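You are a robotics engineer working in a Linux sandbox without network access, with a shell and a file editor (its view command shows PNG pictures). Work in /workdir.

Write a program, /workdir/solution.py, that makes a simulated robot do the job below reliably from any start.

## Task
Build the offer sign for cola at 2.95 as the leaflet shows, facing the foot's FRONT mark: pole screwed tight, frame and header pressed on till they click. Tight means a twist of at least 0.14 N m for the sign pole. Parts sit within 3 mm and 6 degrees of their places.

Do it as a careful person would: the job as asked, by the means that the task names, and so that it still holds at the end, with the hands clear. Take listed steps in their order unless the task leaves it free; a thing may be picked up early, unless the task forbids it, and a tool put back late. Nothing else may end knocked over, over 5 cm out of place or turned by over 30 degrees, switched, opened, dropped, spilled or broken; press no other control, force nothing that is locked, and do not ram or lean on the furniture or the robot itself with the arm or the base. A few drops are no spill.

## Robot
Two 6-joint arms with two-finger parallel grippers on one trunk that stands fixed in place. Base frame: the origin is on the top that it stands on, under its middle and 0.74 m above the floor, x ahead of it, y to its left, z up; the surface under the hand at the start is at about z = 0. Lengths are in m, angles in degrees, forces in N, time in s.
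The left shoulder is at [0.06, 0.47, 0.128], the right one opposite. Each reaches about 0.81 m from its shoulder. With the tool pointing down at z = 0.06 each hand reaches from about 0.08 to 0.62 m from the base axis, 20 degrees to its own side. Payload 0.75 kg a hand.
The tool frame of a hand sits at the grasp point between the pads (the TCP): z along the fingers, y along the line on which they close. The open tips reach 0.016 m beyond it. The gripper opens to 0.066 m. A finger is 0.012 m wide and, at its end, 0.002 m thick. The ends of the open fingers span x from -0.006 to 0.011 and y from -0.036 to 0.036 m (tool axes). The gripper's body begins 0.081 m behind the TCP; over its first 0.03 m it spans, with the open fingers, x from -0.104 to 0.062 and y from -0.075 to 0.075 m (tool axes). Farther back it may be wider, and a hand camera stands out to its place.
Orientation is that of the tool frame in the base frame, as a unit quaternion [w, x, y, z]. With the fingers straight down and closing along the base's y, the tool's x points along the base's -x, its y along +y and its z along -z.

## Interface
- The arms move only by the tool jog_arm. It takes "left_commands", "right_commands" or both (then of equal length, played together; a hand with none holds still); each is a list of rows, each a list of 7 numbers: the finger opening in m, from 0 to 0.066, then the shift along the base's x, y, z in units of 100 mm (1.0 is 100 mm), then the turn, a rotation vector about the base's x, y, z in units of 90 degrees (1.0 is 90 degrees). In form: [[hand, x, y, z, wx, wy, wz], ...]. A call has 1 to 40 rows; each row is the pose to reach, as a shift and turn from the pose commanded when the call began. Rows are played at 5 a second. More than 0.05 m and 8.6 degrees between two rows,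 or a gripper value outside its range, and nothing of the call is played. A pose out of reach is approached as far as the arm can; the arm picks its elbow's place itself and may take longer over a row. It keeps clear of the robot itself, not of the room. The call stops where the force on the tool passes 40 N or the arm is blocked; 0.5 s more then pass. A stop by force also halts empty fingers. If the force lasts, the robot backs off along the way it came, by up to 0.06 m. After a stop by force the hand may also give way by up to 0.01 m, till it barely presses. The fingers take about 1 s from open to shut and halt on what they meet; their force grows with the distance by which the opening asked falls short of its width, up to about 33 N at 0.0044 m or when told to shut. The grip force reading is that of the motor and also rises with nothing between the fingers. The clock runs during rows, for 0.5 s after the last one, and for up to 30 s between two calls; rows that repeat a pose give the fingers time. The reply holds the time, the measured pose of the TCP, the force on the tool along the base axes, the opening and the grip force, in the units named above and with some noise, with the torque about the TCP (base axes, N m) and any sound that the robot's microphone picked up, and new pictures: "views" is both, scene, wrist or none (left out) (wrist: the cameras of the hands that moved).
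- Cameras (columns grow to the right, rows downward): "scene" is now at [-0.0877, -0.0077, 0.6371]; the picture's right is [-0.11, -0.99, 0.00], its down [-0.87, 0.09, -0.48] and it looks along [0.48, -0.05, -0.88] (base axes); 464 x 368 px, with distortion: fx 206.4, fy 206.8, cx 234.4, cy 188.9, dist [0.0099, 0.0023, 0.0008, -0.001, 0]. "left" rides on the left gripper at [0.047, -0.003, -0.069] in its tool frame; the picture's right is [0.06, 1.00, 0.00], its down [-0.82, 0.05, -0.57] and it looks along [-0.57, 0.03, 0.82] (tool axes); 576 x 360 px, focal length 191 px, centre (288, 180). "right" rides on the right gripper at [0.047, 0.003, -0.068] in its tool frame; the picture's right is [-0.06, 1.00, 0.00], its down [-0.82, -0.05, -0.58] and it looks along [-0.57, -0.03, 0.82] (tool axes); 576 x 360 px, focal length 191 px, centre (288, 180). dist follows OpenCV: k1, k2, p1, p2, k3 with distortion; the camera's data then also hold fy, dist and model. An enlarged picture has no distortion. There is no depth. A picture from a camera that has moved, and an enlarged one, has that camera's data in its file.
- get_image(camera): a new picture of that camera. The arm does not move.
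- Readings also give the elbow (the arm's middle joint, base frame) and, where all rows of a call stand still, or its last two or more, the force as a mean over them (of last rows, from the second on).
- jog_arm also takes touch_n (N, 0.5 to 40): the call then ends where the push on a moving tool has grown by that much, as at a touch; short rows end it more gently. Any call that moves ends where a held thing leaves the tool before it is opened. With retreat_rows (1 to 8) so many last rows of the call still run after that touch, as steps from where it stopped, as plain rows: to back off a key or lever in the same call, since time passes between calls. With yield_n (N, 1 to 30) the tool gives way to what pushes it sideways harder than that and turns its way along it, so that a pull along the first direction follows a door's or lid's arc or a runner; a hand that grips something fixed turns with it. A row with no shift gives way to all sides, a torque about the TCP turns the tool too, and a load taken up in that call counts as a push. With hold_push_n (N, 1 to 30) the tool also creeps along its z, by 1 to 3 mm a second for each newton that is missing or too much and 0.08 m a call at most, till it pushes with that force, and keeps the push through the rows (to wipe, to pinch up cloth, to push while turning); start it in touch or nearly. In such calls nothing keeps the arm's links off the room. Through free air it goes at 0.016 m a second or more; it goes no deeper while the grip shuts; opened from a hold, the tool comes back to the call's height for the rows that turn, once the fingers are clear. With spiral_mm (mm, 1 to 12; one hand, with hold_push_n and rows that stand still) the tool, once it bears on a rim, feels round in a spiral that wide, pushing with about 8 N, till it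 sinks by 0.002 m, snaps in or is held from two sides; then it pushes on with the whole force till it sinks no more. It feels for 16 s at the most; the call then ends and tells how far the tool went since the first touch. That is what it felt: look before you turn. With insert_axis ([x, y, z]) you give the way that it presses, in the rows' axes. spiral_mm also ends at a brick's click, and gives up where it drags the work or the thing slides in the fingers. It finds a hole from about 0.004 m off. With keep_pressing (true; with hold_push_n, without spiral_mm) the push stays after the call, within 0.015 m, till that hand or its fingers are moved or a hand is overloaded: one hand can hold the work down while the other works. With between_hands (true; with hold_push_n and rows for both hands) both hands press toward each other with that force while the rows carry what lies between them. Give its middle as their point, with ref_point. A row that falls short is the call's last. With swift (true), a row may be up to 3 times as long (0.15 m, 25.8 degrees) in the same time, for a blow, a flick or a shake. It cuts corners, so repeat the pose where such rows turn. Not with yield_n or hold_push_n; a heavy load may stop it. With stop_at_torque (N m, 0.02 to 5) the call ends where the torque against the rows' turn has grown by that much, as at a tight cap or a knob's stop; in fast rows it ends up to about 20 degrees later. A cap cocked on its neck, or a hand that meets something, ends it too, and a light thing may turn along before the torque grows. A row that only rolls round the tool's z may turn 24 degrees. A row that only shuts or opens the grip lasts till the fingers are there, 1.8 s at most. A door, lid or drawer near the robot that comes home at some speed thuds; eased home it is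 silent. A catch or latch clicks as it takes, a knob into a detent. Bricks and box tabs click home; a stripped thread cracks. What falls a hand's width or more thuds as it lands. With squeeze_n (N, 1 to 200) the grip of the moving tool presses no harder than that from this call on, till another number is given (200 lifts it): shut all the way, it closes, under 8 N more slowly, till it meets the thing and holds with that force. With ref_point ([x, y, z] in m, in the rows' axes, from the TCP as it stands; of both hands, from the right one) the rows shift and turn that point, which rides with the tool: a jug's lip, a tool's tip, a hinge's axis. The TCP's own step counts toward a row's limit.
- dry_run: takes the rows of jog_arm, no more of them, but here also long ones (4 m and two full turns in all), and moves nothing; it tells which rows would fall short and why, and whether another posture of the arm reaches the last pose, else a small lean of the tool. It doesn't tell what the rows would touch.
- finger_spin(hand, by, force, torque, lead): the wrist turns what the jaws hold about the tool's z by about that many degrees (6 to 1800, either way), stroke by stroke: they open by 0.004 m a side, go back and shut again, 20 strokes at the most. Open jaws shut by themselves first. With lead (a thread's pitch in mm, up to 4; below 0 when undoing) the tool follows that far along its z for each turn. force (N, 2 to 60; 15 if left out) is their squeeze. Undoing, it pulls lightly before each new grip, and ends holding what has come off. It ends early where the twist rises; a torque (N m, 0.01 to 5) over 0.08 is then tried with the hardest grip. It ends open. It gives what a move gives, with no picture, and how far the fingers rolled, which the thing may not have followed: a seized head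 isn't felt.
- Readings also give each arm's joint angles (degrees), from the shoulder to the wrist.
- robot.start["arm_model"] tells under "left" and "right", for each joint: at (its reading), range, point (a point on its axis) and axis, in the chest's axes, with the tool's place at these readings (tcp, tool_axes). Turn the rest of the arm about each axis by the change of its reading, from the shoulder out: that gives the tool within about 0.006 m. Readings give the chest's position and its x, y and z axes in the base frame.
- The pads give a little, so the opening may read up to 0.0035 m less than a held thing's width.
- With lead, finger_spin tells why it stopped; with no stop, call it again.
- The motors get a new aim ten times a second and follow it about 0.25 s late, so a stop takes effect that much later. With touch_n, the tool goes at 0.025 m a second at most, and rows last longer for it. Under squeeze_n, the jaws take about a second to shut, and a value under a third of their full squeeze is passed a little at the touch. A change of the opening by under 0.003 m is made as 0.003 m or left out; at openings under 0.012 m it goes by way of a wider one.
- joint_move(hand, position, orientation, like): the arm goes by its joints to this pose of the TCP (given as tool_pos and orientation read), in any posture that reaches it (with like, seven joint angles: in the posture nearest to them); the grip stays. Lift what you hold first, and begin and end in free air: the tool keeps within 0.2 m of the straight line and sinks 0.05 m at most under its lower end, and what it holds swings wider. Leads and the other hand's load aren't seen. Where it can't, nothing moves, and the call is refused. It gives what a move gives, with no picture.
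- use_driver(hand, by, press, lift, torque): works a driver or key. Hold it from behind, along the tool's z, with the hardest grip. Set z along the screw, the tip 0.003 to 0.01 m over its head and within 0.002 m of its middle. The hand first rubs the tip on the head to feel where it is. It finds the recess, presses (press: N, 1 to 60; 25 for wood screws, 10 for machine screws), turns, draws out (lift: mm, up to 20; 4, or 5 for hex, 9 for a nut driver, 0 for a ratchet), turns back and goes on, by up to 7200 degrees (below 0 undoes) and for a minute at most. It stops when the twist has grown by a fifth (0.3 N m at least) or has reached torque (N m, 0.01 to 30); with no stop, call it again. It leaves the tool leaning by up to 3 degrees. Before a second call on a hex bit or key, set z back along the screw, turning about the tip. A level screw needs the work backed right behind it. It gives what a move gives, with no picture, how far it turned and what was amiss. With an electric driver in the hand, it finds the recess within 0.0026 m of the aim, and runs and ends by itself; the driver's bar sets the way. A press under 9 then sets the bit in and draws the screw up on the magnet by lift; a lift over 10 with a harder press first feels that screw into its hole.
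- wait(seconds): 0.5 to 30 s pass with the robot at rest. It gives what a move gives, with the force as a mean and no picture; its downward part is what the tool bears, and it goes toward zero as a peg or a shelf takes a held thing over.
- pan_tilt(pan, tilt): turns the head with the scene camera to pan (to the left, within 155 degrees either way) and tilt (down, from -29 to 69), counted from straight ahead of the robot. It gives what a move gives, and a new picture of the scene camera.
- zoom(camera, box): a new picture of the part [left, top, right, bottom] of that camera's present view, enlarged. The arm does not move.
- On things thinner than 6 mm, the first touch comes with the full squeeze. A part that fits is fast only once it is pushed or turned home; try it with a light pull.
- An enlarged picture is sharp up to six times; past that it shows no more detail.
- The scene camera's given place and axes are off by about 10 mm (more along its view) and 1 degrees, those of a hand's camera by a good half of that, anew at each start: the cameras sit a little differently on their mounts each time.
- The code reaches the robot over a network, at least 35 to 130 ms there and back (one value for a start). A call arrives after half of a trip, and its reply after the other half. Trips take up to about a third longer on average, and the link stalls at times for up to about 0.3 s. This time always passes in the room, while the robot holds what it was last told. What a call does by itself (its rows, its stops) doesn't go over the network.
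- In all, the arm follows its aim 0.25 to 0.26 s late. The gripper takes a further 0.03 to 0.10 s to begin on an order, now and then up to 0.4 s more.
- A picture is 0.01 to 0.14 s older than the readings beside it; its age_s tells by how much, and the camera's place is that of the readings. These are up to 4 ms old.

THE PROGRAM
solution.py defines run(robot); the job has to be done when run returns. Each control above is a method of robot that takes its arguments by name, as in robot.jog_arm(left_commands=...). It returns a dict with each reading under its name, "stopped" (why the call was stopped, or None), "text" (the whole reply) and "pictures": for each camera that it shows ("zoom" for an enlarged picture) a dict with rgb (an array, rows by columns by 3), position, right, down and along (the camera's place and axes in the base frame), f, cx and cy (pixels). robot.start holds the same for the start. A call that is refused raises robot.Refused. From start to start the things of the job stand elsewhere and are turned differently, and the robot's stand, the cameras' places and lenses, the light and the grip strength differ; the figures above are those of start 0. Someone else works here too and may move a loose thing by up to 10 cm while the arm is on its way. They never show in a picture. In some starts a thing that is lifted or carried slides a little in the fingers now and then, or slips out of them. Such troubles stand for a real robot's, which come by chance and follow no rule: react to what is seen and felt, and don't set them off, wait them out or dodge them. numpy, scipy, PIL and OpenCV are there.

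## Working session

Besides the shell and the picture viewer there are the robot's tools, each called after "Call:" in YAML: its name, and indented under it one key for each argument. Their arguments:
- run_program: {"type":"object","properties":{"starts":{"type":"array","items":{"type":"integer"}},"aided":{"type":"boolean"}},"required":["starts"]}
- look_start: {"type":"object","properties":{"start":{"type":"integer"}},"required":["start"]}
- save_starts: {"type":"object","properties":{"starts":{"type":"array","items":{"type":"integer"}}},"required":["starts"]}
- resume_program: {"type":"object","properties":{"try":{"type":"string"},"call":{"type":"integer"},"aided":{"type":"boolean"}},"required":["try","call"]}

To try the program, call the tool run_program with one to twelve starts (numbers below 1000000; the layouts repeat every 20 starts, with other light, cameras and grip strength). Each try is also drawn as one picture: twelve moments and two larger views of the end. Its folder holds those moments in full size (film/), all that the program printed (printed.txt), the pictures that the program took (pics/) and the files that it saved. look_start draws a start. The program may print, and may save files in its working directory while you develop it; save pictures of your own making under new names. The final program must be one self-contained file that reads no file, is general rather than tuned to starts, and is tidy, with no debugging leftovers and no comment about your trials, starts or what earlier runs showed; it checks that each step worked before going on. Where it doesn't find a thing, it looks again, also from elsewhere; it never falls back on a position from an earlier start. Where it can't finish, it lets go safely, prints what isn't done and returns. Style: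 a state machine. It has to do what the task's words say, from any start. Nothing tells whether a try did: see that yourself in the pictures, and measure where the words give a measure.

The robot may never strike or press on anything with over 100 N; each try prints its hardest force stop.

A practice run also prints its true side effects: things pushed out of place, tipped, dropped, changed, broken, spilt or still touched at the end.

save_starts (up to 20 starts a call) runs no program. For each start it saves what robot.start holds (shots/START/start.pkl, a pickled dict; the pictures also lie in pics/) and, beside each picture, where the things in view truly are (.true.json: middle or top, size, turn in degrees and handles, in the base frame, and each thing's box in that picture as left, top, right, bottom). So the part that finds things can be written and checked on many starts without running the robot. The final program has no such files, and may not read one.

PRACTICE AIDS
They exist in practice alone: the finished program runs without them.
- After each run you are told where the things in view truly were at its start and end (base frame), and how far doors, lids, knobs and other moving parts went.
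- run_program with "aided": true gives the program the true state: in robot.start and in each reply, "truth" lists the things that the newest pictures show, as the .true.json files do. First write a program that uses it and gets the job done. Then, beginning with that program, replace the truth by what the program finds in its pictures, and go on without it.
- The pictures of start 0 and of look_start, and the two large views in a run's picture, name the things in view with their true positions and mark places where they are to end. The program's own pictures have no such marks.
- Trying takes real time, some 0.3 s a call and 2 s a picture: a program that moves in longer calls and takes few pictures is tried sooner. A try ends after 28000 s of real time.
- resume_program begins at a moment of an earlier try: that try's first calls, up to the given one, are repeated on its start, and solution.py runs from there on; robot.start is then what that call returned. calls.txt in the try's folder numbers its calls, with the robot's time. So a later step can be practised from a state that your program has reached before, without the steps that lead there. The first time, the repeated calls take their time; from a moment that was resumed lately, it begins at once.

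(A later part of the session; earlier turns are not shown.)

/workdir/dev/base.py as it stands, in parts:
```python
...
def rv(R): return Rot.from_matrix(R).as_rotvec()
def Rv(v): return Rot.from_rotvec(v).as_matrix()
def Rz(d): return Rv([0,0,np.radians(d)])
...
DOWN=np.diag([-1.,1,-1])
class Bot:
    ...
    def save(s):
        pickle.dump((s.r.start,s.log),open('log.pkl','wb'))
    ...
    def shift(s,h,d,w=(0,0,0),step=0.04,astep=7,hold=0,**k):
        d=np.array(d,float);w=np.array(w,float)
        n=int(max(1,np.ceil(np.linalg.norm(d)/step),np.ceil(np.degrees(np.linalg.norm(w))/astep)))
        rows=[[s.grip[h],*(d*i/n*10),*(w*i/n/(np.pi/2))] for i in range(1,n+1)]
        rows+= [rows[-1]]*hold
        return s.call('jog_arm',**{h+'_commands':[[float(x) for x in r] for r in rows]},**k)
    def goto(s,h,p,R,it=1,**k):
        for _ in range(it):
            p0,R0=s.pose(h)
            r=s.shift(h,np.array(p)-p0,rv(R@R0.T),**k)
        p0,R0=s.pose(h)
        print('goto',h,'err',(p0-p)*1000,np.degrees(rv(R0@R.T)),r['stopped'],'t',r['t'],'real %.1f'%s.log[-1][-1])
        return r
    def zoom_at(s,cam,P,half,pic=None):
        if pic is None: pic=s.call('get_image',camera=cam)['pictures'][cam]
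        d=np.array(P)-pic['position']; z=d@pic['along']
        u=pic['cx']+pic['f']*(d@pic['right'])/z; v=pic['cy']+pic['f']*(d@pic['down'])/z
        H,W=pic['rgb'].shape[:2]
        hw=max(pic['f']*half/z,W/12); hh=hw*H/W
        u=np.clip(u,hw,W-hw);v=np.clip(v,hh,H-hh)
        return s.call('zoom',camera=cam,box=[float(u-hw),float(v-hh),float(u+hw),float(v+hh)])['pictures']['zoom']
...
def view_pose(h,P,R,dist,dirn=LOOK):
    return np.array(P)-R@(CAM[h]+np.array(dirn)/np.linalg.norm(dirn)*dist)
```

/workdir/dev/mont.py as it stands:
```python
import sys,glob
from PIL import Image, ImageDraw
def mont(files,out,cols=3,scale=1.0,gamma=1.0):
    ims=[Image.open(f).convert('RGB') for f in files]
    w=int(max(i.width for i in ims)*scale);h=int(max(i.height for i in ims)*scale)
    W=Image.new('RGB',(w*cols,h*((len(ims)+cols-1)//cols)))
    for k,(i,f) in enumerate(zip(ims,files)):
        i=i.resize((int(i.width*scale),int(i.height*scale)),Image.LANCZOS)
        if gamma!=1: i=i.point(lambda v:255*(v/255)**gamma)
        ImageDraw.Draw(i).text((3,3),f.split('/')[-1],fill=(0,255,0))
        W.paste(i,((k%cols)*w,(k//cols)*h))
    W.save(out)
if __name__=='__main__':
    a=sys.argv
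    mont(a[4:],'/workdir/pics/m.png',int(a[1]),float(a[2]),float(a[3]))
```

Call:
run_program:
  starts: [0]
  aided: true

```text
start 0: the program ran to its end; ended at 43 s after 34 calls; force stops 0; side effects: none; picture: runs/004_start0/film.png
truly, at the start (base frame, m): sign foot middle [0.262, -0.074, 0.016], turned 81.0 degrees; cola tile middle [0.312, -0.307, 0.043], turned -126.0 degrees; number two tile middle [0.214, -0.35, 0.043], turned -126.0 degrees; number nine tile middle [0.182, -0.3, 0.043], turned -126.0 degrees; number five tile middle [0.274, -0.265, 0.043], turned -126.0 degrees; sign pole middle [0.2, 0.124, 0.013], turned 146.0 degrees; price frame middle [0.327, 0.174, 0.008], turned -105.0 degrees; sign header middle [0.423, 0.104, 0.008], turned 91.0 degrees; tea tile middle [0.265, -0.372, 0.043], turned -126.0 degrees; number seven tile middle [0.244, -0.307, 0.043], turned -126.0 degrees; number three tile middle [0.216, -0.251, 0.043], turned -126.0 degrees; tile holder middle [0.244, -0.307, 0.011], turned -126.0 degrees; leaflet middle [0.615, -0.093, 0.133], turned -96.0 degrees
truly, at the end (base frame, m): sign foot middle [0.262, -0.074, 0.016], turned 81.0 degrees; cola tile middle [0.312, -0.307, 0.043], turned -126.0 degrees; number two tile middle [0.214, -0.35, 0.043], turned -126.0 degrees; number nine tile middle [0.182, -0.3, 0.043], turned -126.0 degrees; number five tile middle [0.274, -0.265, 0.043], turned -126.0 degrees; sign pole middle [0.2, 0.124, 0.013], turned 146.0 degrees; price frame middle [0.327, 0.174, 0.008], turned -105.0 degrees; sign header middle [0.423, 0.104, 0.008], turned 91.0 degrees; number three tile middle [0.216, -0.251, 0.043], turned -126.0 degrees; number seven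 tile middle [0.244, -0.307, 0.043], turned -126.0 degrees; tile holder middle [0.244, -0.307, 0.011], turned -126.0 degrees; leaflet middle [0.615, -0.093, 0.133], turned -96.0 degrees; tea tile middle [0.265, -0.372, 0.043], turned -126.0 degrees
goto left err [-0.2  2.9 -0.8] [ 0.8021  0.2292 -0.1146] None t 2.2 real 1.4
goto left err [ 0.2981 -0.7    -0.4125] [ 0.3691 -0.4337 -0.5916] None t 5.0 real 0.9
goto left err [-0.3 -0.2 -8.4] [1.2605 0.3438 0.2292] None t 7.4 real 1.3
goto left err [-0.9423 -0.405  -0.5   ] [-0.1096  0.0335 -0.5508] None t 10.0 real 0.9
goto left err [ 0.405  -0.3423  0.4   ] [0.2562 0.0064 0.2056] None t 14.2 real 0.8
goto left err [ 0.  -0.9 -3.7] [0.2292 2.0624 0.2292] None t 16.7 real 1.5
goto left err [ 3.1 -0.4  6.5] [-1.2605 -0.2292 -0.1146] None t 18.1 real 1.0
goto right err [-0.8 -1.6 -3.6] [-0.9801  1.498  -0.4414] None t 22.9 real 2.9
goto right err [0.4796 2.0401 1.2414] [0.5334 0.0023 0.0708] None t 25.3 real 0.7
goto right err [ 3.9  4.3 -5.2] [-0.0272  1.0864  0.5357] None t 27.2 real 1.1
goto right err [ 0.1165 -0.1949  5.0414] [ 0.4694 -0.723  -0.2487] None t 30.9 real 1.5
goto left err [ 0.7 -0.3  0.5] [-0.      0.162  -0.4049] None t 35.1 real 0.5
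goto right err [ 2.3     0.3501 -0.1629] [ 0.0485  0.0343 -0.0735] None t 38.0 real 1.4
goto left err [-0.8 -2.  -5.3] [ 1.1459  0.1146 -0.2292] None t 42.4 real 0.6
```

```bash
cd /workdir; d=$(ls -d runs/* | tail -1); python3 dev/mont.py 3 1 0.7 $(ls $d/pics/*zoom.png)
```

```text
(no output)
```

View /workdir/pics/m.png

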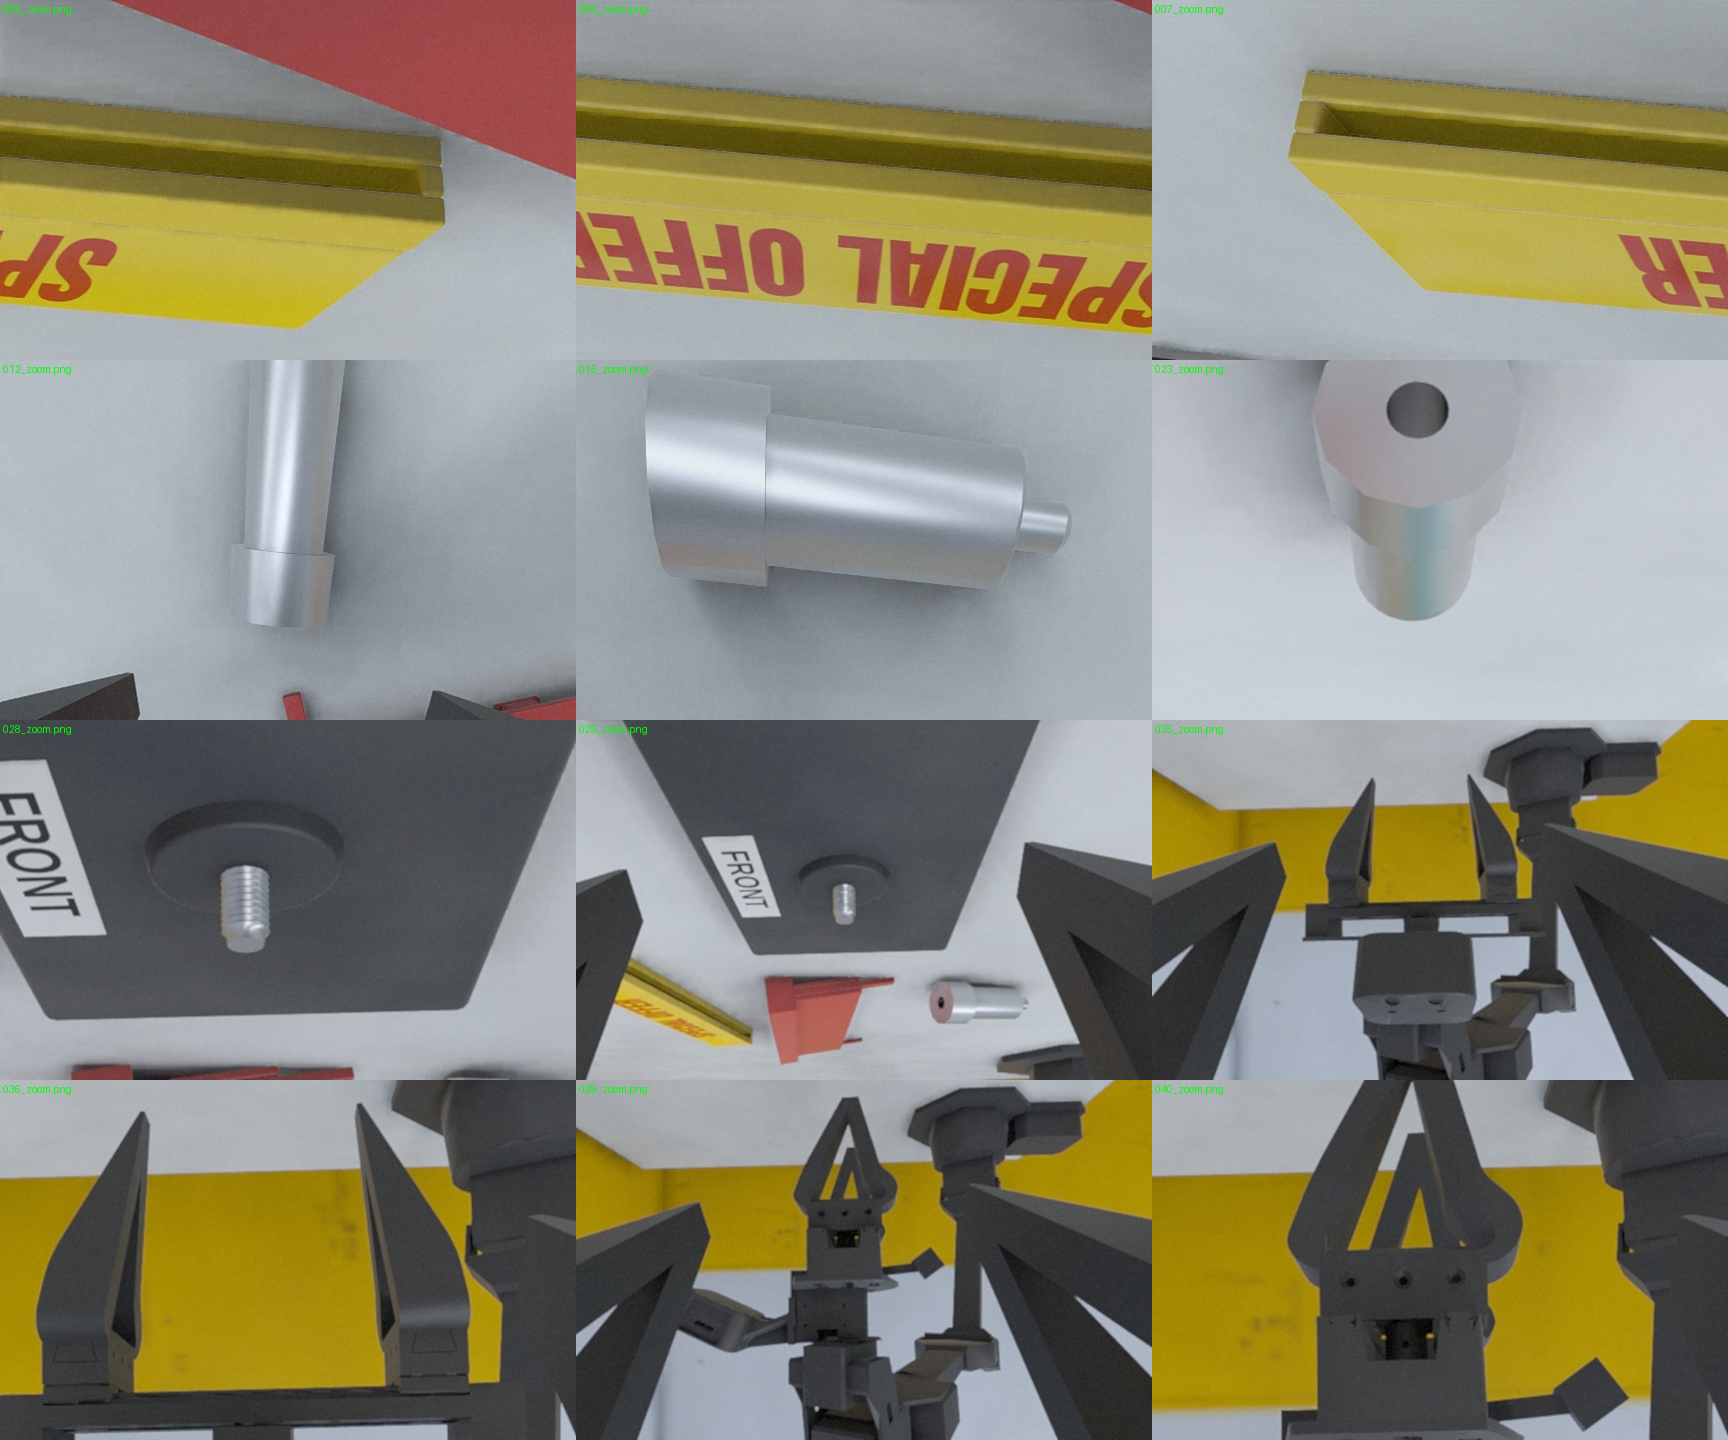

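```bash
cd /workdir; cat > dev/vis0.py <<'EOF'
import numpy as np, cv2
from scipy.spatial.transform import Rotation
MM=0.001
def unit(v):
    v=np.asarray(v,float); return v/np.maximum(np.linalg.norm(v,axis=-1,keepdims=True),1e-12)
def rot(v): return Rotation.from_rotvec(v).as_matrix()
def rotvec(R): return Rotation.from_matrix(R).as_rotvec()
def pose(p=(0,0,0),R=None):
    T=np.eye(4); T[:3,3]=p
    if R is not None: T[:3,:3]=R
    return T
def inv(T): return pose(-T[:3,:3].T@T[:3,3],T[:3,:3].T)
def apply(T,P): return np.asarray(P)@T[:3,:3].T+T[:3,3]
def rx(d): return rot([np.radians(d),0,0])
def ry(d): return rot([0,np.radians(d),0])
def rz(d): return rot([0,0,np.radians(d)])

class Shape:
    def __init__(s,boxes=(),cyls=(),marks=(),tint=None):
        b=np.array(boxes,float).reshape(-1,7)*MM
        s.lo,s.hi,s.round=b[:,0:6:2],b[:,1:6:2],b[:,6]
        s.cyls=np.array(cyls,float).reshape(-1,3)*MM
        s.marks=marks; s.tint=tint; s.cache={}
    def box_samples(s,step):
        if step not in s.cache:
            rows=[]
            for b,(lo,hi,r) in enumerate(zip(s.lo,s.hi,s.round)):
                for a in range(3):
                    i,j=(a+1)%3,(a+2)%3
                    L=hi[a]-lo[a]-2*r
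                    n=max(1,int(round(L/step)))
                    for si in(0,1):
                        for sj in(0,1):
                            F=np.zeros((n,13)); F[:,a]=(r+(np.arange(n)+.5)/n*L)/(hi[a]-lo[a]); F[:,i]=si; F[:,j]=sj
                            F[:,3+a]=1; F[:,6+i]=2*si-1; F[:,9+j]=2*sj-1; F[:,12]=b
                            rows.append(F)
            s.cache[step]=np.vstack(rows) if rows else np.zeros((0,13))
        return s.cache[step]
    def hit(s,eye,P):
        D=P-eye; D=np.where(np.abs(D)<1e-9,1e-9,D)
        best=np.full(len(P),np.inf)
        for lo,hi,r in zip(s.lo,s.hi,s.round):
            a,b=(lo+0.3*r-eye)/D,(hi-0.3*r-eye)/D
            t0,t1=np.minimum(a,b).max(1),np.maximum(a,b).min(1)
            best=np.where((t0<t1)&(t0>0),np.minimum(best,t0),best)
        for r,z0,z1 in s.cyls:
            A=(D[:,:2]**2).sum(1);B=D[:,:2]@eye[:2];C=eye[:2]@eye[:2]-(r-1e-4)**2
            q=np.sqrt(np.maximum(B*B-A*C,0))
            a,b=(z0+1e-4-eye[2])/D[:,2],(z1-1e-4-eye[2])/D[:,2]
            t0=np.maximum((-B-q)/A,np.minimum(a,b));t1=np.minimum((-B+q)/A,np.maximum(a,b))
            best=np.where((t0<t1)&(t0>0),np.minimum(best,t0),best)
        return best
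    def edges(s,eye,step):
        F=s.box_samples(step); b=F[:,12].astype(int)
        T,n1,n2,r=F[:,3:6],F[:,6:9],F[:,9:12],s.round[b][:,None]
        P0=s.lo[b]+F[:,:3]*(s.hi[b]-s.lo[b])
        P=P0-r*(n1+n2)
        V=unit(eye-P); f1,f2=(V*n1).sum(1)>0,(V*n2).sum(1)>0
        O=unit(np.cross(T,V)); O*=np.sign((O*(n1+n2)).sum(1))[:,None]
        both=f1&f2
        P=P+r*np.where(both[:,None],unit(n1+n2),O)
        k=f1|f2
        parts=[(P[k],T[k],O[k],np.where(both,0,1)[k],np.c_[b,F[:,:3]][k])]
        for ci,(r,z0,z1) in enumerate(s.cyls):
            n=max(12,int(2*np.pi*r/step)); a=(np.arange(n)+.5)*2*np.pi/n
            N=np.c_[np.cos(a),np.sin(a),np.zeros(n)]; T=np.c_[-N[:,1],N[:,0],N[:,2]]
            for z,sg in((z0,-1),(z1,1)):
                P=N*r+[0,0,z]; V=unit(eye-P); f1,f2=(V*N).sum(1)>0,V[:,2]*sg>0
                O=unit(np.cross(T,V)); O*=np.sign((O*(N+[0,0,sg])).sum(1))[:,None]
                k=f1|f2
                parts.append((P[k],T[k],O[k],np.where(f1&f2,0,1)[k],np.c_[np.full(n,100+ci),N[:,:2],np.full(n,sg>0)][k]))
            d=np.hypot(*eye[:2])
            if d>r:
                n=max(2,int((z1-z0)/step)); fr=(np.arange(n)+.5)/n
                for sg in(-1,1):
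                    a=np.arctan2(eye[1],eye[0])+sg*np.arccos(r/d); N=np.tile([np.cos(a),np.sin(a),0],(n,1))
                    parts.append((N*r+np.outer(z0+fr*(z1-z0),[0,0,1]),np.tile([0,0,1.],(n,1)),N,np.ones(n,int),np.c_[np.full(n,100+ci),N[:,:2],fr]))
        for mi,(x0,x1,y0,y1,z) in enumerate(np.array(s.marks,float).reshape(-1,5)*MM):
            for A,B,O,fa,fb in(((x0,y0),(x1,y0),(0,-1),(0,0),(1,0)),((x0,y1),(x1,y1),(0,1),(0,1),(1,1)),((x0,y0),(x0,y1),(-1,0),(0,0),(0,1)),((x1,y0),(x1,y1),(1,0),(1,0),(1,1))):
                A,B=np.array([*A,z]),np.array([*B,z]); n=max(2,int(np.linalg.norm(B-A)/step)); fr=((np.arange(n)+.5)/n)[:,None]
                parts.append((A+fr*(B-A),np.tile(unit(B-A),(n,1)),np.tile([*O,0.],(n,1)),np.full(n,3),np.c_[np.full(n,200+mi),fa+fr*(np.array(fb)-fa),np.zeros(n)]))
        P,T,O,kind,tag=[np.concatenate(x) for x in zip(*parts)]
        dist=np.linalg.norm(P-eye,axis=1)
        k=(s.hit(eye,P)>1-0.0008/dist)
        P,T,O,kind,tag=P[k],T[k],O[k],kind[k],tag[k]
        kind=np.where((kind==1)&np.isinf(s.hit(eye,P+O*0.0008)),2,kind)
        return P,T,O,kind,tag

class View:
    def __init__(s,pic,T=None):
        s.rgb=pic['rgb']; s.f,s.cx,s.cy=pic['f'],pic['cx'],pic['cy']
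        R=np.array([pic['right'],pic['down'],pic['along']],float).T
        U,_,Vt=np.linalg.svd(R)
        s.T=pose(pic['position'],U@Vt) if T is None else T
        s.img=cv2.GaussianBlur(s.rgb.astype(np.float32),(0,0),0.7)
        s.mask=np.ones(s.rgb.shape[:2],np.uint8)
    def project(s,P):
        Q=(P-s.T[:3,3])@s.T[:3,:3]
        return Q[...,:2]/np.maximum(Q[...,2:],1e-3)*s.f+[s.cx-0.5,s.cy-0.5],Q[...,2]

def measure(view,shape,T,reach,step):
    eye=apply(inv(T),view.T[:3,3])
    P,D,O,kind,tag=shape.edges(eye,step)
    Pw=apply(T,P); uv,z=view.project(Pw)
    t=view.project(apply(T,P+D*1e-4))[0]-uv; o=view.project(apply(T,P+O*1e-4))[0]-uv
    fore=np.linalg.norm(t,axis=1)/(1e-4*view.f/np.maximum(z,1e-3))
    t=unit(t); n=np.c_[-t[:,1],t[:,0]]; n*=np.sign((n*o).sum(1))[:,None]
    H,W=view.mask.shape
    k=(z>0.02)&(uv[:,0]>3)&(uv[:,0]<W-4)&(uv[:,1]>3)&(uv[:,1]<H-4)&(fore>0.1)
    k[k]=view.mask[uv[k,1].astype(int),uv[k,0].astype(int)]>0
    P,uv,z,t,n,kind,tag,fore=[a[k] for a in(P,uv,z,t,n,kind,tag,fore)]
    if not len(P): return None
    px=np.maximum(reach*view.f/z,1.5); L=int(min(np.ceil(px.max()*2)+2,60)); s=np.arange(-L,L+1)
    prof=0
    for a in(-1.5,0,1.5):
        g=(uv[:,None]+s[None,:,None]*n[:,None]+a*t[:,None]).astype(np.float32)
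        prof=prof+cv2.remap(view.img,g[...,0],g[...,1],cv2.INTER_LINEAR,borderMode=cv2.BORDER_REPLICATE)/3
    d=np.gradient(prof,axis=1)
    g=np.linalg.norm(d,axis=2)/np.sqrt(3)
    if shape.tint is not None: g=np.where((kind==2)[:,None],np.maximum(-d@np.array(shape.tint,np.float32),0),g)
    g=np.where((kind==3)[:,None],np.maximum(-d.mean(2),0),g)
    peak=np.zeros_like(g); peak[:,1:-1]=np.where((g[:,1:-1]>=g[:,:-2])&(g[:,1:-1]>g[:,2:]),g[:,1:-1],0)
    i=np.clip((peak*np.exp(-0.5*(s/px[:,None])**2)).argmax(1),1,2*L-1); j=np.arange(len(i))
    a,b,c=g[j,i-1],g[j,i],g[j,i+1]
    off=s[i]+np.clip(0.5*(a-c)/np.minimum(a-2*b+c,-1e-6),-.5,.5)
    w=peak[j,i]**2/(peak[j,i]**2+4.0**2)*np.where(kind>=2,1,0.3)*np.minimum(fore,1)
    return dict(P=P,uv=uv,n=n,off=off,w=w,z=z,px=px,kind=kind,tag=tag,view=view)

def fit(views,shape,T,reaches=(0.008,0.004,0.002,0.001,0.0005,0.0003),step=0.002,sig=(0.02,0.2)):
    for reach in reaches:
        ms=[m for m in(measure(v,shape,T,reach,step) for v in views) if m]
        if not ms: return T,ms
        J=[];r=[];w=[];sc=[]
        for m in ms:
            v=m['view'];Pw=apply(T,m['P']);Q=(Pw-v.T[:3,3])@v.T[:3,:3]
            gq=np.c_[m['n'],-(m['n']*Q[:,:2]).sum(1)/Q[:,2]]*(v.f/Q[:,2:])
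            gw=gq@v.T[:3,:3].T
            J.append(np.c_[gw,np.cross(Pw-T[:3,3],gw)]);r.append(m['off']);w.append(m['w']/(1+(0.0002*v.f/m['z'])**2));sc.append(m['px']*0.5)
        J,r,w,sc=map(np.concatenate,(J,r,w,sc))
        x=np.zeros(6)
        for it in range(8):
            ww=w/(1+((r-J@x)/(sc*(2 if it<2 else 1)))**2)**2
            x=np.linalg.solve(J.T@(J*ww[:,None])+np.diag(np.repeat(1/np.array(sig)**2,3)),J.T@(ww*r))
        T=pose(T[:3,3]+x[:3],rot(x[3:])@T[:3,:3])
    return T,[m for m in(measure(v,shape,T,reaches[-1],step) for v in views) if m]

def draw(view,shape,T,step=0.001,scale=1):
    im=cv2.resize(view.rgb,None,fx=scale,fy=scale,interpolation=cv2.INTER_CUBIC)
    P,D,O,kind,tag=shape.edges(apply(inv(T),view.T[:3,3]),step)
    uv,z=view.project(apply(T,P))
    for (u,v),k,zz in zip(uv,kind,z):
        if zz>0.01 and abs(u)<2000 and abs(v)<2000: cv2.circle(im,(int(((u+.5)*scale-.5)*16),int(((v+.5)*scale-.5)*16)),12,[(0,255,255),(0,0,255),(0,255,0),(255,0,255)][k],-1,cv2.LINE_AA,4)
    return im
EOF
cat > dev/geo.py <<'EOF'
import sys; sys.path.insert(0,'/workdir/dev')
from vis0 import *
import pickle
from PIL import Image
from scipy.optimize import least_squares
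np.set_printoptions(precision=3,suppress=True,linewidth=200)
def groups(run):
    st,log=pickle.load(open(f'/workdir/runs/{run}/log.pkl','rb'))
    G=[]
    for i,(name,k,r,last,dt) in enumerate(log):
        if name in('jog_arm','joint_move'): G.append([])
        for c,p in r.get('pictures',{}).items():
            if not G: G.append([])
            G[-1].append((i+1,k.get('camera',c) if c=='zoom' else c,c,p,last))
    return st,[g for g in G if g]
def sheet(ims,cols=3,out='/workdir/pics/m.png'):
    h=max(i.shape[0] for i in ims);w=max(i.shape[1] for i in ims)
    W=np.zeros((h*((len(ims)+cols-1)//cols),w*cols,3),np.uint8)
    for k,i in enumerate(ims): W[k//cols*h:k//cols*h+i.shape[0],k%cols*w:k%cols*w+i.shape[1]]=i
    Image.fromarray(W).save(out)
def tagpoints(sh,tag):
    P=np.zeros((len(tag),3));b=tag[:,0].astype(int)
    k=b<100; P[k]=sh.lo[b[k]]+tag[k,1:]*(sh.hi[b[k]]-sh.lo[b[k]])
    k=(b>=100)&(b<200)
    if k.any():
        c=sh.cyls[b[k]-100]; P[k]=np.c_[tag[k,1:3]*c[:,:1],c[:,1]+tag[k,3]*(c[:,2]-c[:,1])]
    k=b>=200
    if k.any():
        c=(np.array(sh.marks)*MM)[b[k]-200]; P[k]=np.c_[c[:,0]+tag[k,1]*(c[:,1]-c[:,0]),c[:,2]+tag[k,2]*(c[:,3]-c[:,2]),c[:,4]]
    return P
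def fitdims(make,par,sets,reaches,prior=1.0):
    names=list(par)
    for reach in reaches:
        sh=make(par); M=[[m for m in(measure(v,sh,T,reach,0.001) for v in vs) if m] for vs,T in sets]
        for ms in M:
            for m in ms: m['d']=m['P']-tagpoints(sh,m['tag'])
        def upd(x,i): return pose(sets[i][1][:3,3]+x[len(names)+6*i:][:3]*MM,rot(x[len(names)+6*i:][3:6]*0.01)@sets[i][1][:3,:3])
        def res(x):
            s2=make({n:par[n]+x[i] for i,n in enumerate(names)}); out=[x[:len(names)]*prior*0.3]
            for i,ms in enumerate(M):
                T=upd(x,i)
                for m in ms:
                    uv,_=m['view'].project(apply(T,tagpoints(s2,m['tag'])+m['d']))
                    out.append((((uv-m['uv'])*m['n']).sum(1)-m['off'])*np.sqrt(m['w']))
            return np.concatenate(out)
        r=least_squares(res,np.zeros(len(names)+6*len(sets)),loss='cauchy',f_scale=max(0.6,reach*2000),max_nfev=15)
        par={n:par[n]+r.x[i] for i,n in enumerate(names)}
        sets=[(vs,upd(r.x,i)) for i,(vs,T) in enumerate(sets)]
    return par,sets
EOF
cat > dev/g1.py <<'EOF'
from geo import *
def make(p):
    r=0.8
    B=[(-102,102,-12,12,0,p['zb'],0),(-102,102,p['yb'],p['yb2'],p['zb'],p['zp'],r)]
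    for a,b,la,lb in((-102,p['e0'],-102,p['e0']+p['lap']),(p['a1'],p['b1'],p['a1']-p['lap'],p['b1']+p['lap']),(p['a2'],p['b2'],p['a2']-p['lap'],p['b2']+p['lap']),(p['a3'],p['b3'],p['a3']-p['lap'],p['b3']+p['lap']),(p['e1'],102,p['e1']-p['lap'],102)):
        B.append((a,b,p['yf'],p['yb'],p['zb'],p['zw'],r)); B.append((la,lb,p['yf2'],p['yf'],p['zb'],p['zl'],r))
    for s in(-1,1): B.append((*sorted((s*p['pi'],s*p['po'])),-p['py'],p['py'],p['zw'],85,r))
    return Shape(B,tint=(1,-.5,-.5))
par=dict(zb=16,yb=2.5,yb2=5.5,zp=62,zw=62,zl=62,yf=-2.5,yf2=-5.5,e0=-95,a1=-27.5,b1=-22.5,a2=11,b2=22,a3=56,b3=61,e1=95,lap=3,pi=95,po=102,py=2)
st,G=groups('003_start2')
sets=[]
T0=pose([0.246,0.249,0],rz(-97))
for g in G:
    if len(g)<2: continue
    vs=[View(x[3]) for x in g]
    for v in vs: v.mask=(cv2.erode(((v.img.max(2)>75)).astype(np.uint8),np.ones((7,7))))
    sh=make(par)
    best=None
    for dx in(-.015,0,.015):
      for dy in(-.015,0,.015):
        T,ms=fit(vs[:1],sh,pose(T0[:3,3]+[dx,dy,0],T0[:3,:3]),(0.015,0.01,0.01,0.005,0.005,0.003,0.002,0.001),0.003)
        sc=sum((m['w']*(np.abs(m['off'])<1)).sum() for m in ms)
        if best is None or sc>best[0]: best=(sc,T)
    T,ms=fit(vs,sh,best[1],(0.002,0.002,0.001,0.001))
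    print(T[:3,3],np.degrees(rotvec(T[:3,:3]@T0[:3,:3].T)))
    sets.append((vs,T))
par,sets=fitdims(make,par,sets,(0.002,0.0015,0.001,0.001,0.0007,0.0005,0.0004,0.0003))
print({k:round(float(v),2) for k,v in par.items()})
sheet([draw(v,make(par),T) for vs,T in sets for v in vs[1:]])
EOF
cd dev; time python3 g1.py
```

```text
[ 0.255  0.245 -0.003] [-0.407 -0.653  0.521]
[ 0.252  0.243 -0.005] [-0.143  0.396  0.574]
[0.255 0.246 0.001] [0.064 0.39  0.658]
{'zb': 17.72, 'yb': 2.55, 'yb2': 6.08, 'zp': 61.9, 'zw': 62.22, 'zl': 62.47, 'yf': -2.24, 'yf2': -5.59, 'e0': -94.03, 'a1': -26.67, 'b1': -21.63, 'a2': 11.24, 'b2': 22.33, 'a3': 56.03, 'b3': 60.67, 'e1': 93.91, 'lap': 2.71, 'pi': 94.5, 'po': 101.47, 'py': 1.95}
real	0m7.319s
user	0m10.207s
sys	0m0.200s
```

View /workdir/pics/m.png

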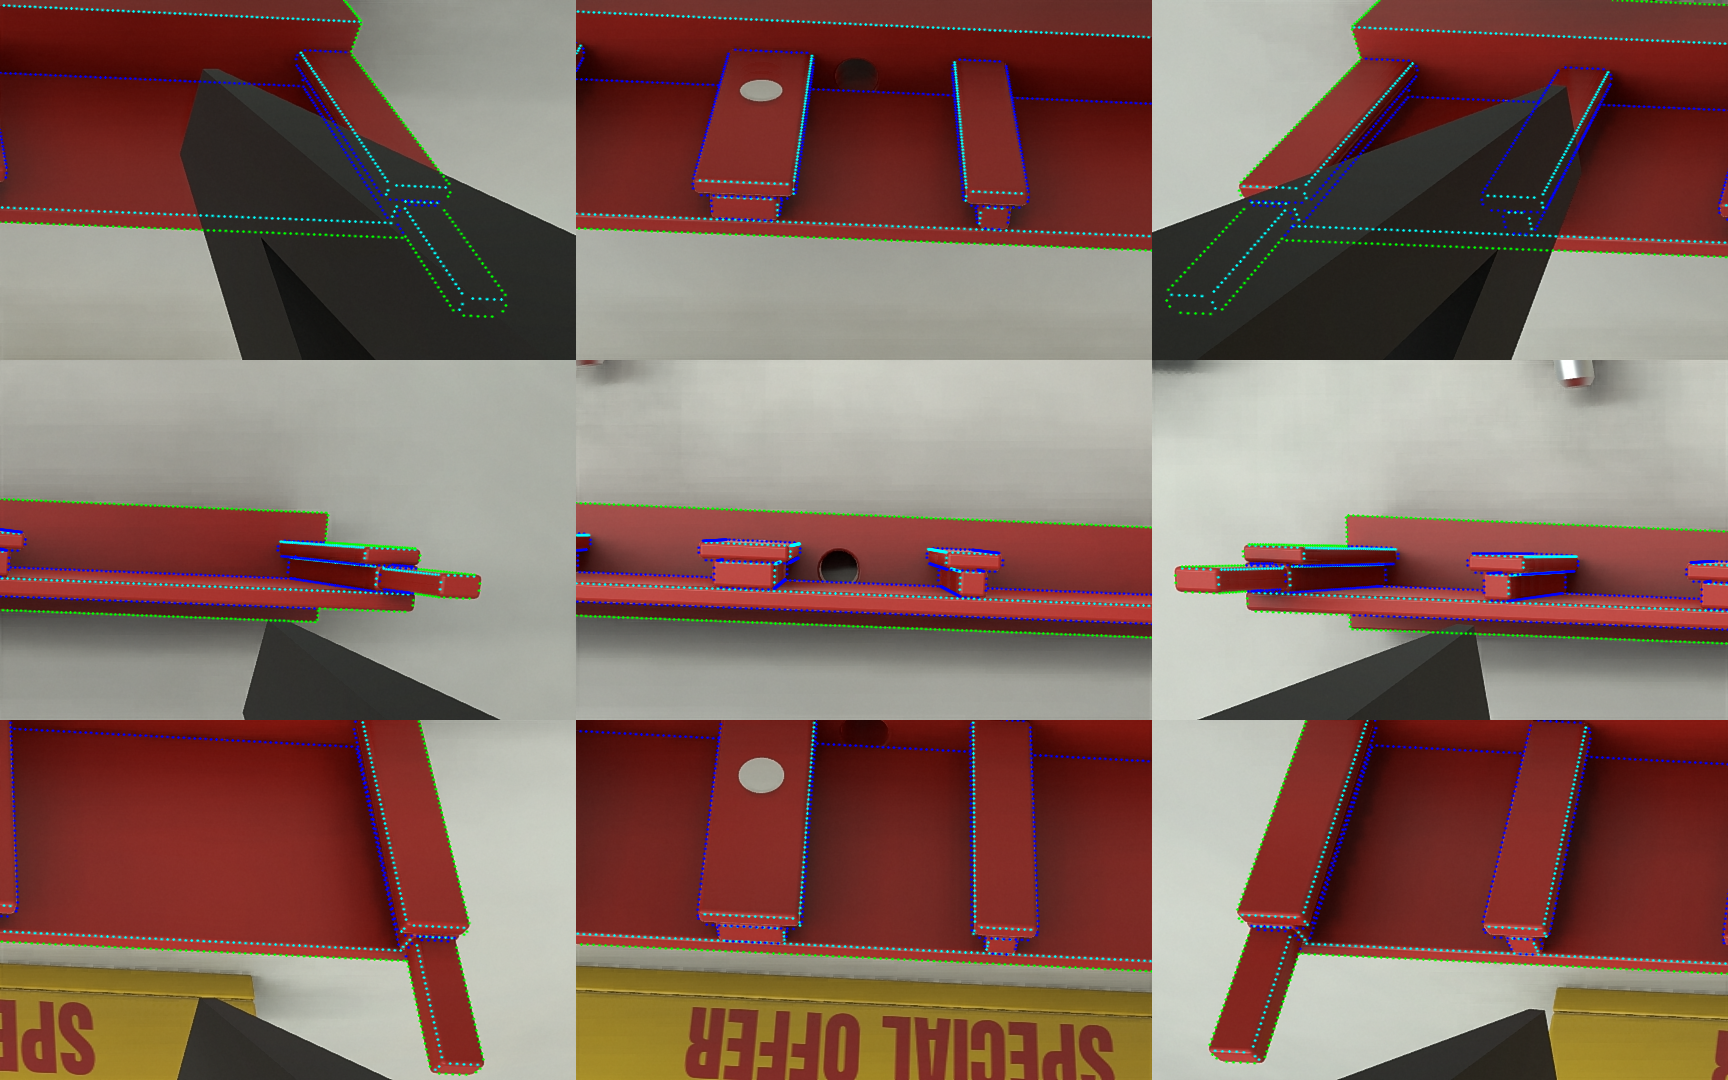

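```bash
cd /workdir/dev; cat > g2.py <<'EOF'
from geo import *
st,G=groups('004_start0')
for g in G: print([(x[0],x[1],x[2]) for x in g])
G=[g for g in G if any(x[2]=='zoom' for x in g)]
def multi(vs,sh,T0,n=40,sp=.012,sig=(0.02,0.2)):
    best=None; rng=np.random.default_rng(0)
    for i in range(n):
        T,ms=fit(vs[:1],sh,pose(T0[:3,3]+rng.normal(size=3)*sp*[1,1,.4],T0[:3,:3]),(0.01,0.005,0.005,0.003,0.002,0.001),0.003,sig)
        sc=sum((m['w']*(np.abs(m['off'])<0.7)).sum() for m in ms)
        if best is None or sc>best[0]: best=(sc,T)
    T,ms=fit(vs,sh,best[1],(0.002,0.002,0.001,0.001),sig=sig)
    print(T[:3,3],np.degrees(rotvec(T[:3,:3]@T0[:3,:3].T)))
    return T
ims=[]
def mh(p): return Shape([(-106,106,-8,8,p['z'],38,0),(-106,106,-8,-p['g'],0,p['z'],.8),(-106,106,p['g'],8,0,p['z'],.8),(-106,-p['e'],-p['g'],p['g'],0,p['z'],.8),(p['e'],106,-p['g'],p['g'],0,p['z'],.8)],tint=(.5,.5,-1))
par=dict(z=10,g=2.5,e=102.3)
vs=[View(x[3]) for x in G[0]]
T0=pose([0.423,0.104,0.008],rz(-89)@rx(-90))@pose([0,0,-0.019])
sets=[(vs,multi(vs,mh(par),T0))]
par,sets=fitdims(mh,par,sets,(0.002,0.001,0.001,0.0005,0.0003)); print(par)
ims+=[draw(v,mh(par),T) for vs,T in sets for v in vs[1:]]
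def mp(p): return Shape(cyls=[(p['rc'],0,p['zc']),(p['rs'],p['zc'],p['zs']),(p['rp'],p['zs'],74)])
par=dict(rc=14.2,zc=18,rs=11,zs=62,rp=4)
T0=pose([0.2,0.124,0.013],rz(146)@ry(95))@pose([0,0,-0.037])
sets=[]
for g in G[1:4]:
    vs=[View(x[3]) for x in g]; sets.append((vs,multi(vs,mp(par),T0,sig=(0.02,0.01))))
par,sets=fitdims(mp,par,sets,(0.002,0.001,0.001,0.0005,0.0003)); print(par)
ims+=[draw(v,mp(par),T) for vs,T in sets for v in vs[1:]]
def mf(p): return Shape([(-80,80,-50,50,0,p['h'],2)],[(p['rb'],p['h'],p['zb']),(p['rs'],p['zb'],31)],[(-p['lx'],p['lx'],p['y0'],p['y1'],p['h']+.1)],tint=(-.33,-.33,-.33))
par=dict(h=12,rb=17,zb=16,rs=4,lx=30,y0=-46,y1=-28)
vs=[View(x[3]) for x in G[4]]
for v in vs: v.mask[int(v.cy+0*v.f):]=0 if v.f<200 else 1
T0=pose([0.262,-0.074,0],rz(81))
sets=[(vs,multi(vs,mf(par),T0))]
par,sets=fitdims(mf,par,sets,(0.002,0.001,0.001,0.0005,0.0003)); print(par)
ims+=[draw(v,mf(par),T) for vs,T in sets for v in vs]
sheet(ims)
EOF
time python3 g2.py
```

```text
[(2, 'left', 'left')]
[(3, 'left', 'left'), (4, 'left', 'zoom'), (5, 'left', 'zoom'), (6, 'left', 'zoom')]
[(8, 'left', 'left')]
[(9, 'left', 'left'), (10, 'left', 'zoom')]
[(11, 'left', 'left')]
[(12, 'left', 'left'), (13, 'left', 'zoom')]
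[(17, 'right', 'right')]
[(18, 'right', 'right'), (19, 'right', 'zoom')]
[(21, 'right', 'right')]
[(22, 'right', 'right'), (23, 'right', 'zoom'), (24, 'right', 'zoom')]
[(27, 'scene', 'scene'), (27, 'right', 'right')]
[(28, 'scene', 'scene'), (28, 'right', 'right'), (29, 'right', 'zoom'), (30, 'right', 'zoom')]
[(33, 'right', 'zoom'), (34, 'right', 'zoom')]
[ 0.436  0.084 -0.033] [  1.818 -49.821  -2.429]
{'z': np.float64(10.241786561601145), 'g': np.float64(-8.327606117490166), 'e': np.float64(104.68465745373263)}
[ 0.244  0.085 -0.26 ] [ 0.091 -0.114 -1.602]
[ 0.238  0.1   -0.025] [ 0.311  0.18  -1.916]
[0.238 0.102 0.014] [ 0.251 -0.031 -2.298]
{'rc': np.float64(15.699169746705122), 'zc': np.float64(17.649603174693453), 'rs': np.float64(11.83089652057399), 'zs': np.float64(61.76266104296907), 'rp': np.float64(1.2819301958817895)}
[ 0.268 -0.082 -0.002] [-0.09   0.849 -2.277]
{'h': np.float64(11.505735928956966), 'rb': np.float64(16.523674139661427), 'zb': np.float64(15.75277955652578), 'rs': np.float64(3.910884649160254), 'lx': np.float64(31.538208352576277), 'y0': np.float64(-44.83255728115844), 'y1': np.float64(-28.364504749656376)}
real	0m6.157s
user	0m7.851s
sys	0m0.092s
```

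View /workdir/pics/m.png

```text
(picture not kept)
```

```bash
cd /workdir; cat > dev/e3.py <<'EOF'
def ik(h,p,R):
    sg=1 if h=='right' else -1
    w=np.array(p)-0.2*R[:,2]-[0.06,-0.47*sg,0.128]
    a=np.arctan2(w[1],w[0]); r=np.hypot(w[0],w[1]); d=np.hypot(r,w[2]); L1,L2=0.30594,0.3
    if d>0.6: return None
    up=np.arctan2(r,w[2])-np.arccos((L1*L1+d*d-L2*L2)/(2*L1*d)); fo=np.arctan2(r,w[2])+np.arccos((L2*L2+d*d-L1*L1)/(2*L2*d))
    M=(Rv([0,0,a])@Rv([0,fo,0])).T@R
    q=np.degrees([a*sg,up-0.1974,fo-up+0.1974,sg*np.arctan2(M[1,2],M[0,2]),np.arccos(M[2,2]),sg*np.arctan2(M[2,1],-M[2,0])])
    return q
def run(robot):
    b=Bot(robot); rng=np.random.default_rng(1)
    try:
        T=b.truth
        c=np.array(T['sign foot']['centre'])
        for h,o in(('left','right'),('right','left')):
            sg=1 if h=='left' else -1
            b.goto(o,[0.3,-0.45*sg,0.25],DOWN)
            b.goto(h,[0.27,0.1*sg,0.2],DOWN)
            n=0
            while n<22:
                p0,R0=b.pose(h); q0=ik(h,p0,R0)
                R=Rv([*rng.uniform(-.6,.6,2),0])@Rz(rng.uniform(-180,180))@DOWN
                p=view_pose(h,c,R,rng.uniform(0.17,0.32),[rng.uniform(-.3,.2),rng.uniform(-.3,.3),1])
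                q=ik(h,p,R)
                if q is None or not(20<q[4]<120) or abs(q[5])>160 or abs(q[5]-q0[5])>120 or p[2]<0.1 or q[2]>160: continue
                w=p-0.13*R[:,2]
                if w[0]>0.38 or w[0]<0.15 or p[0]>0.42 or p[0]<0.12: continue
                n+=1
                r=b.goto(h,p,R,views='wrist',hold=2)
                b.zoom_at(h,c,0.15,r['pictures'][h])
            b.goto(h,[0.27,0.1*sg,0.2],DOWN)
            R=DOWN;p=view_pose(h,c,R,0.2,[-.1,0,1])
            r=b.goto(h,p,R,views='wrist',hold=2)
            for d in [(0,0,0),(0,0,0),(1,0,0),(1,0,0),(1,0,0),(-1,0,0),(-1,0,0),(-1,0,0),(0,1,0),(0,1,0),(0,1,0),(0,-1,0),(0,-1,0),(0,-1,0),(0,0,1),(0,0,1),(0,0,-1),(0,0,-1),(0,0,-1)]:
                p0,R0=b.pose(h)
                r2=b.shift(h,np.array(d)*0.001,hold=1)
                p1,R1=b.pose(h)
                print(d,'moved',(p1-p0)*1000,np.degrees(rv(R1@R0.T)),'tot',(p1-p)*1000,r2[h+'_force'])
                b.zoom_at(h,c,0.15,r['pictures'][h])
    finally: b.save()
EOF
cat dev/base.py dev/e3.py > solution.py
```

```text
(no output)
```

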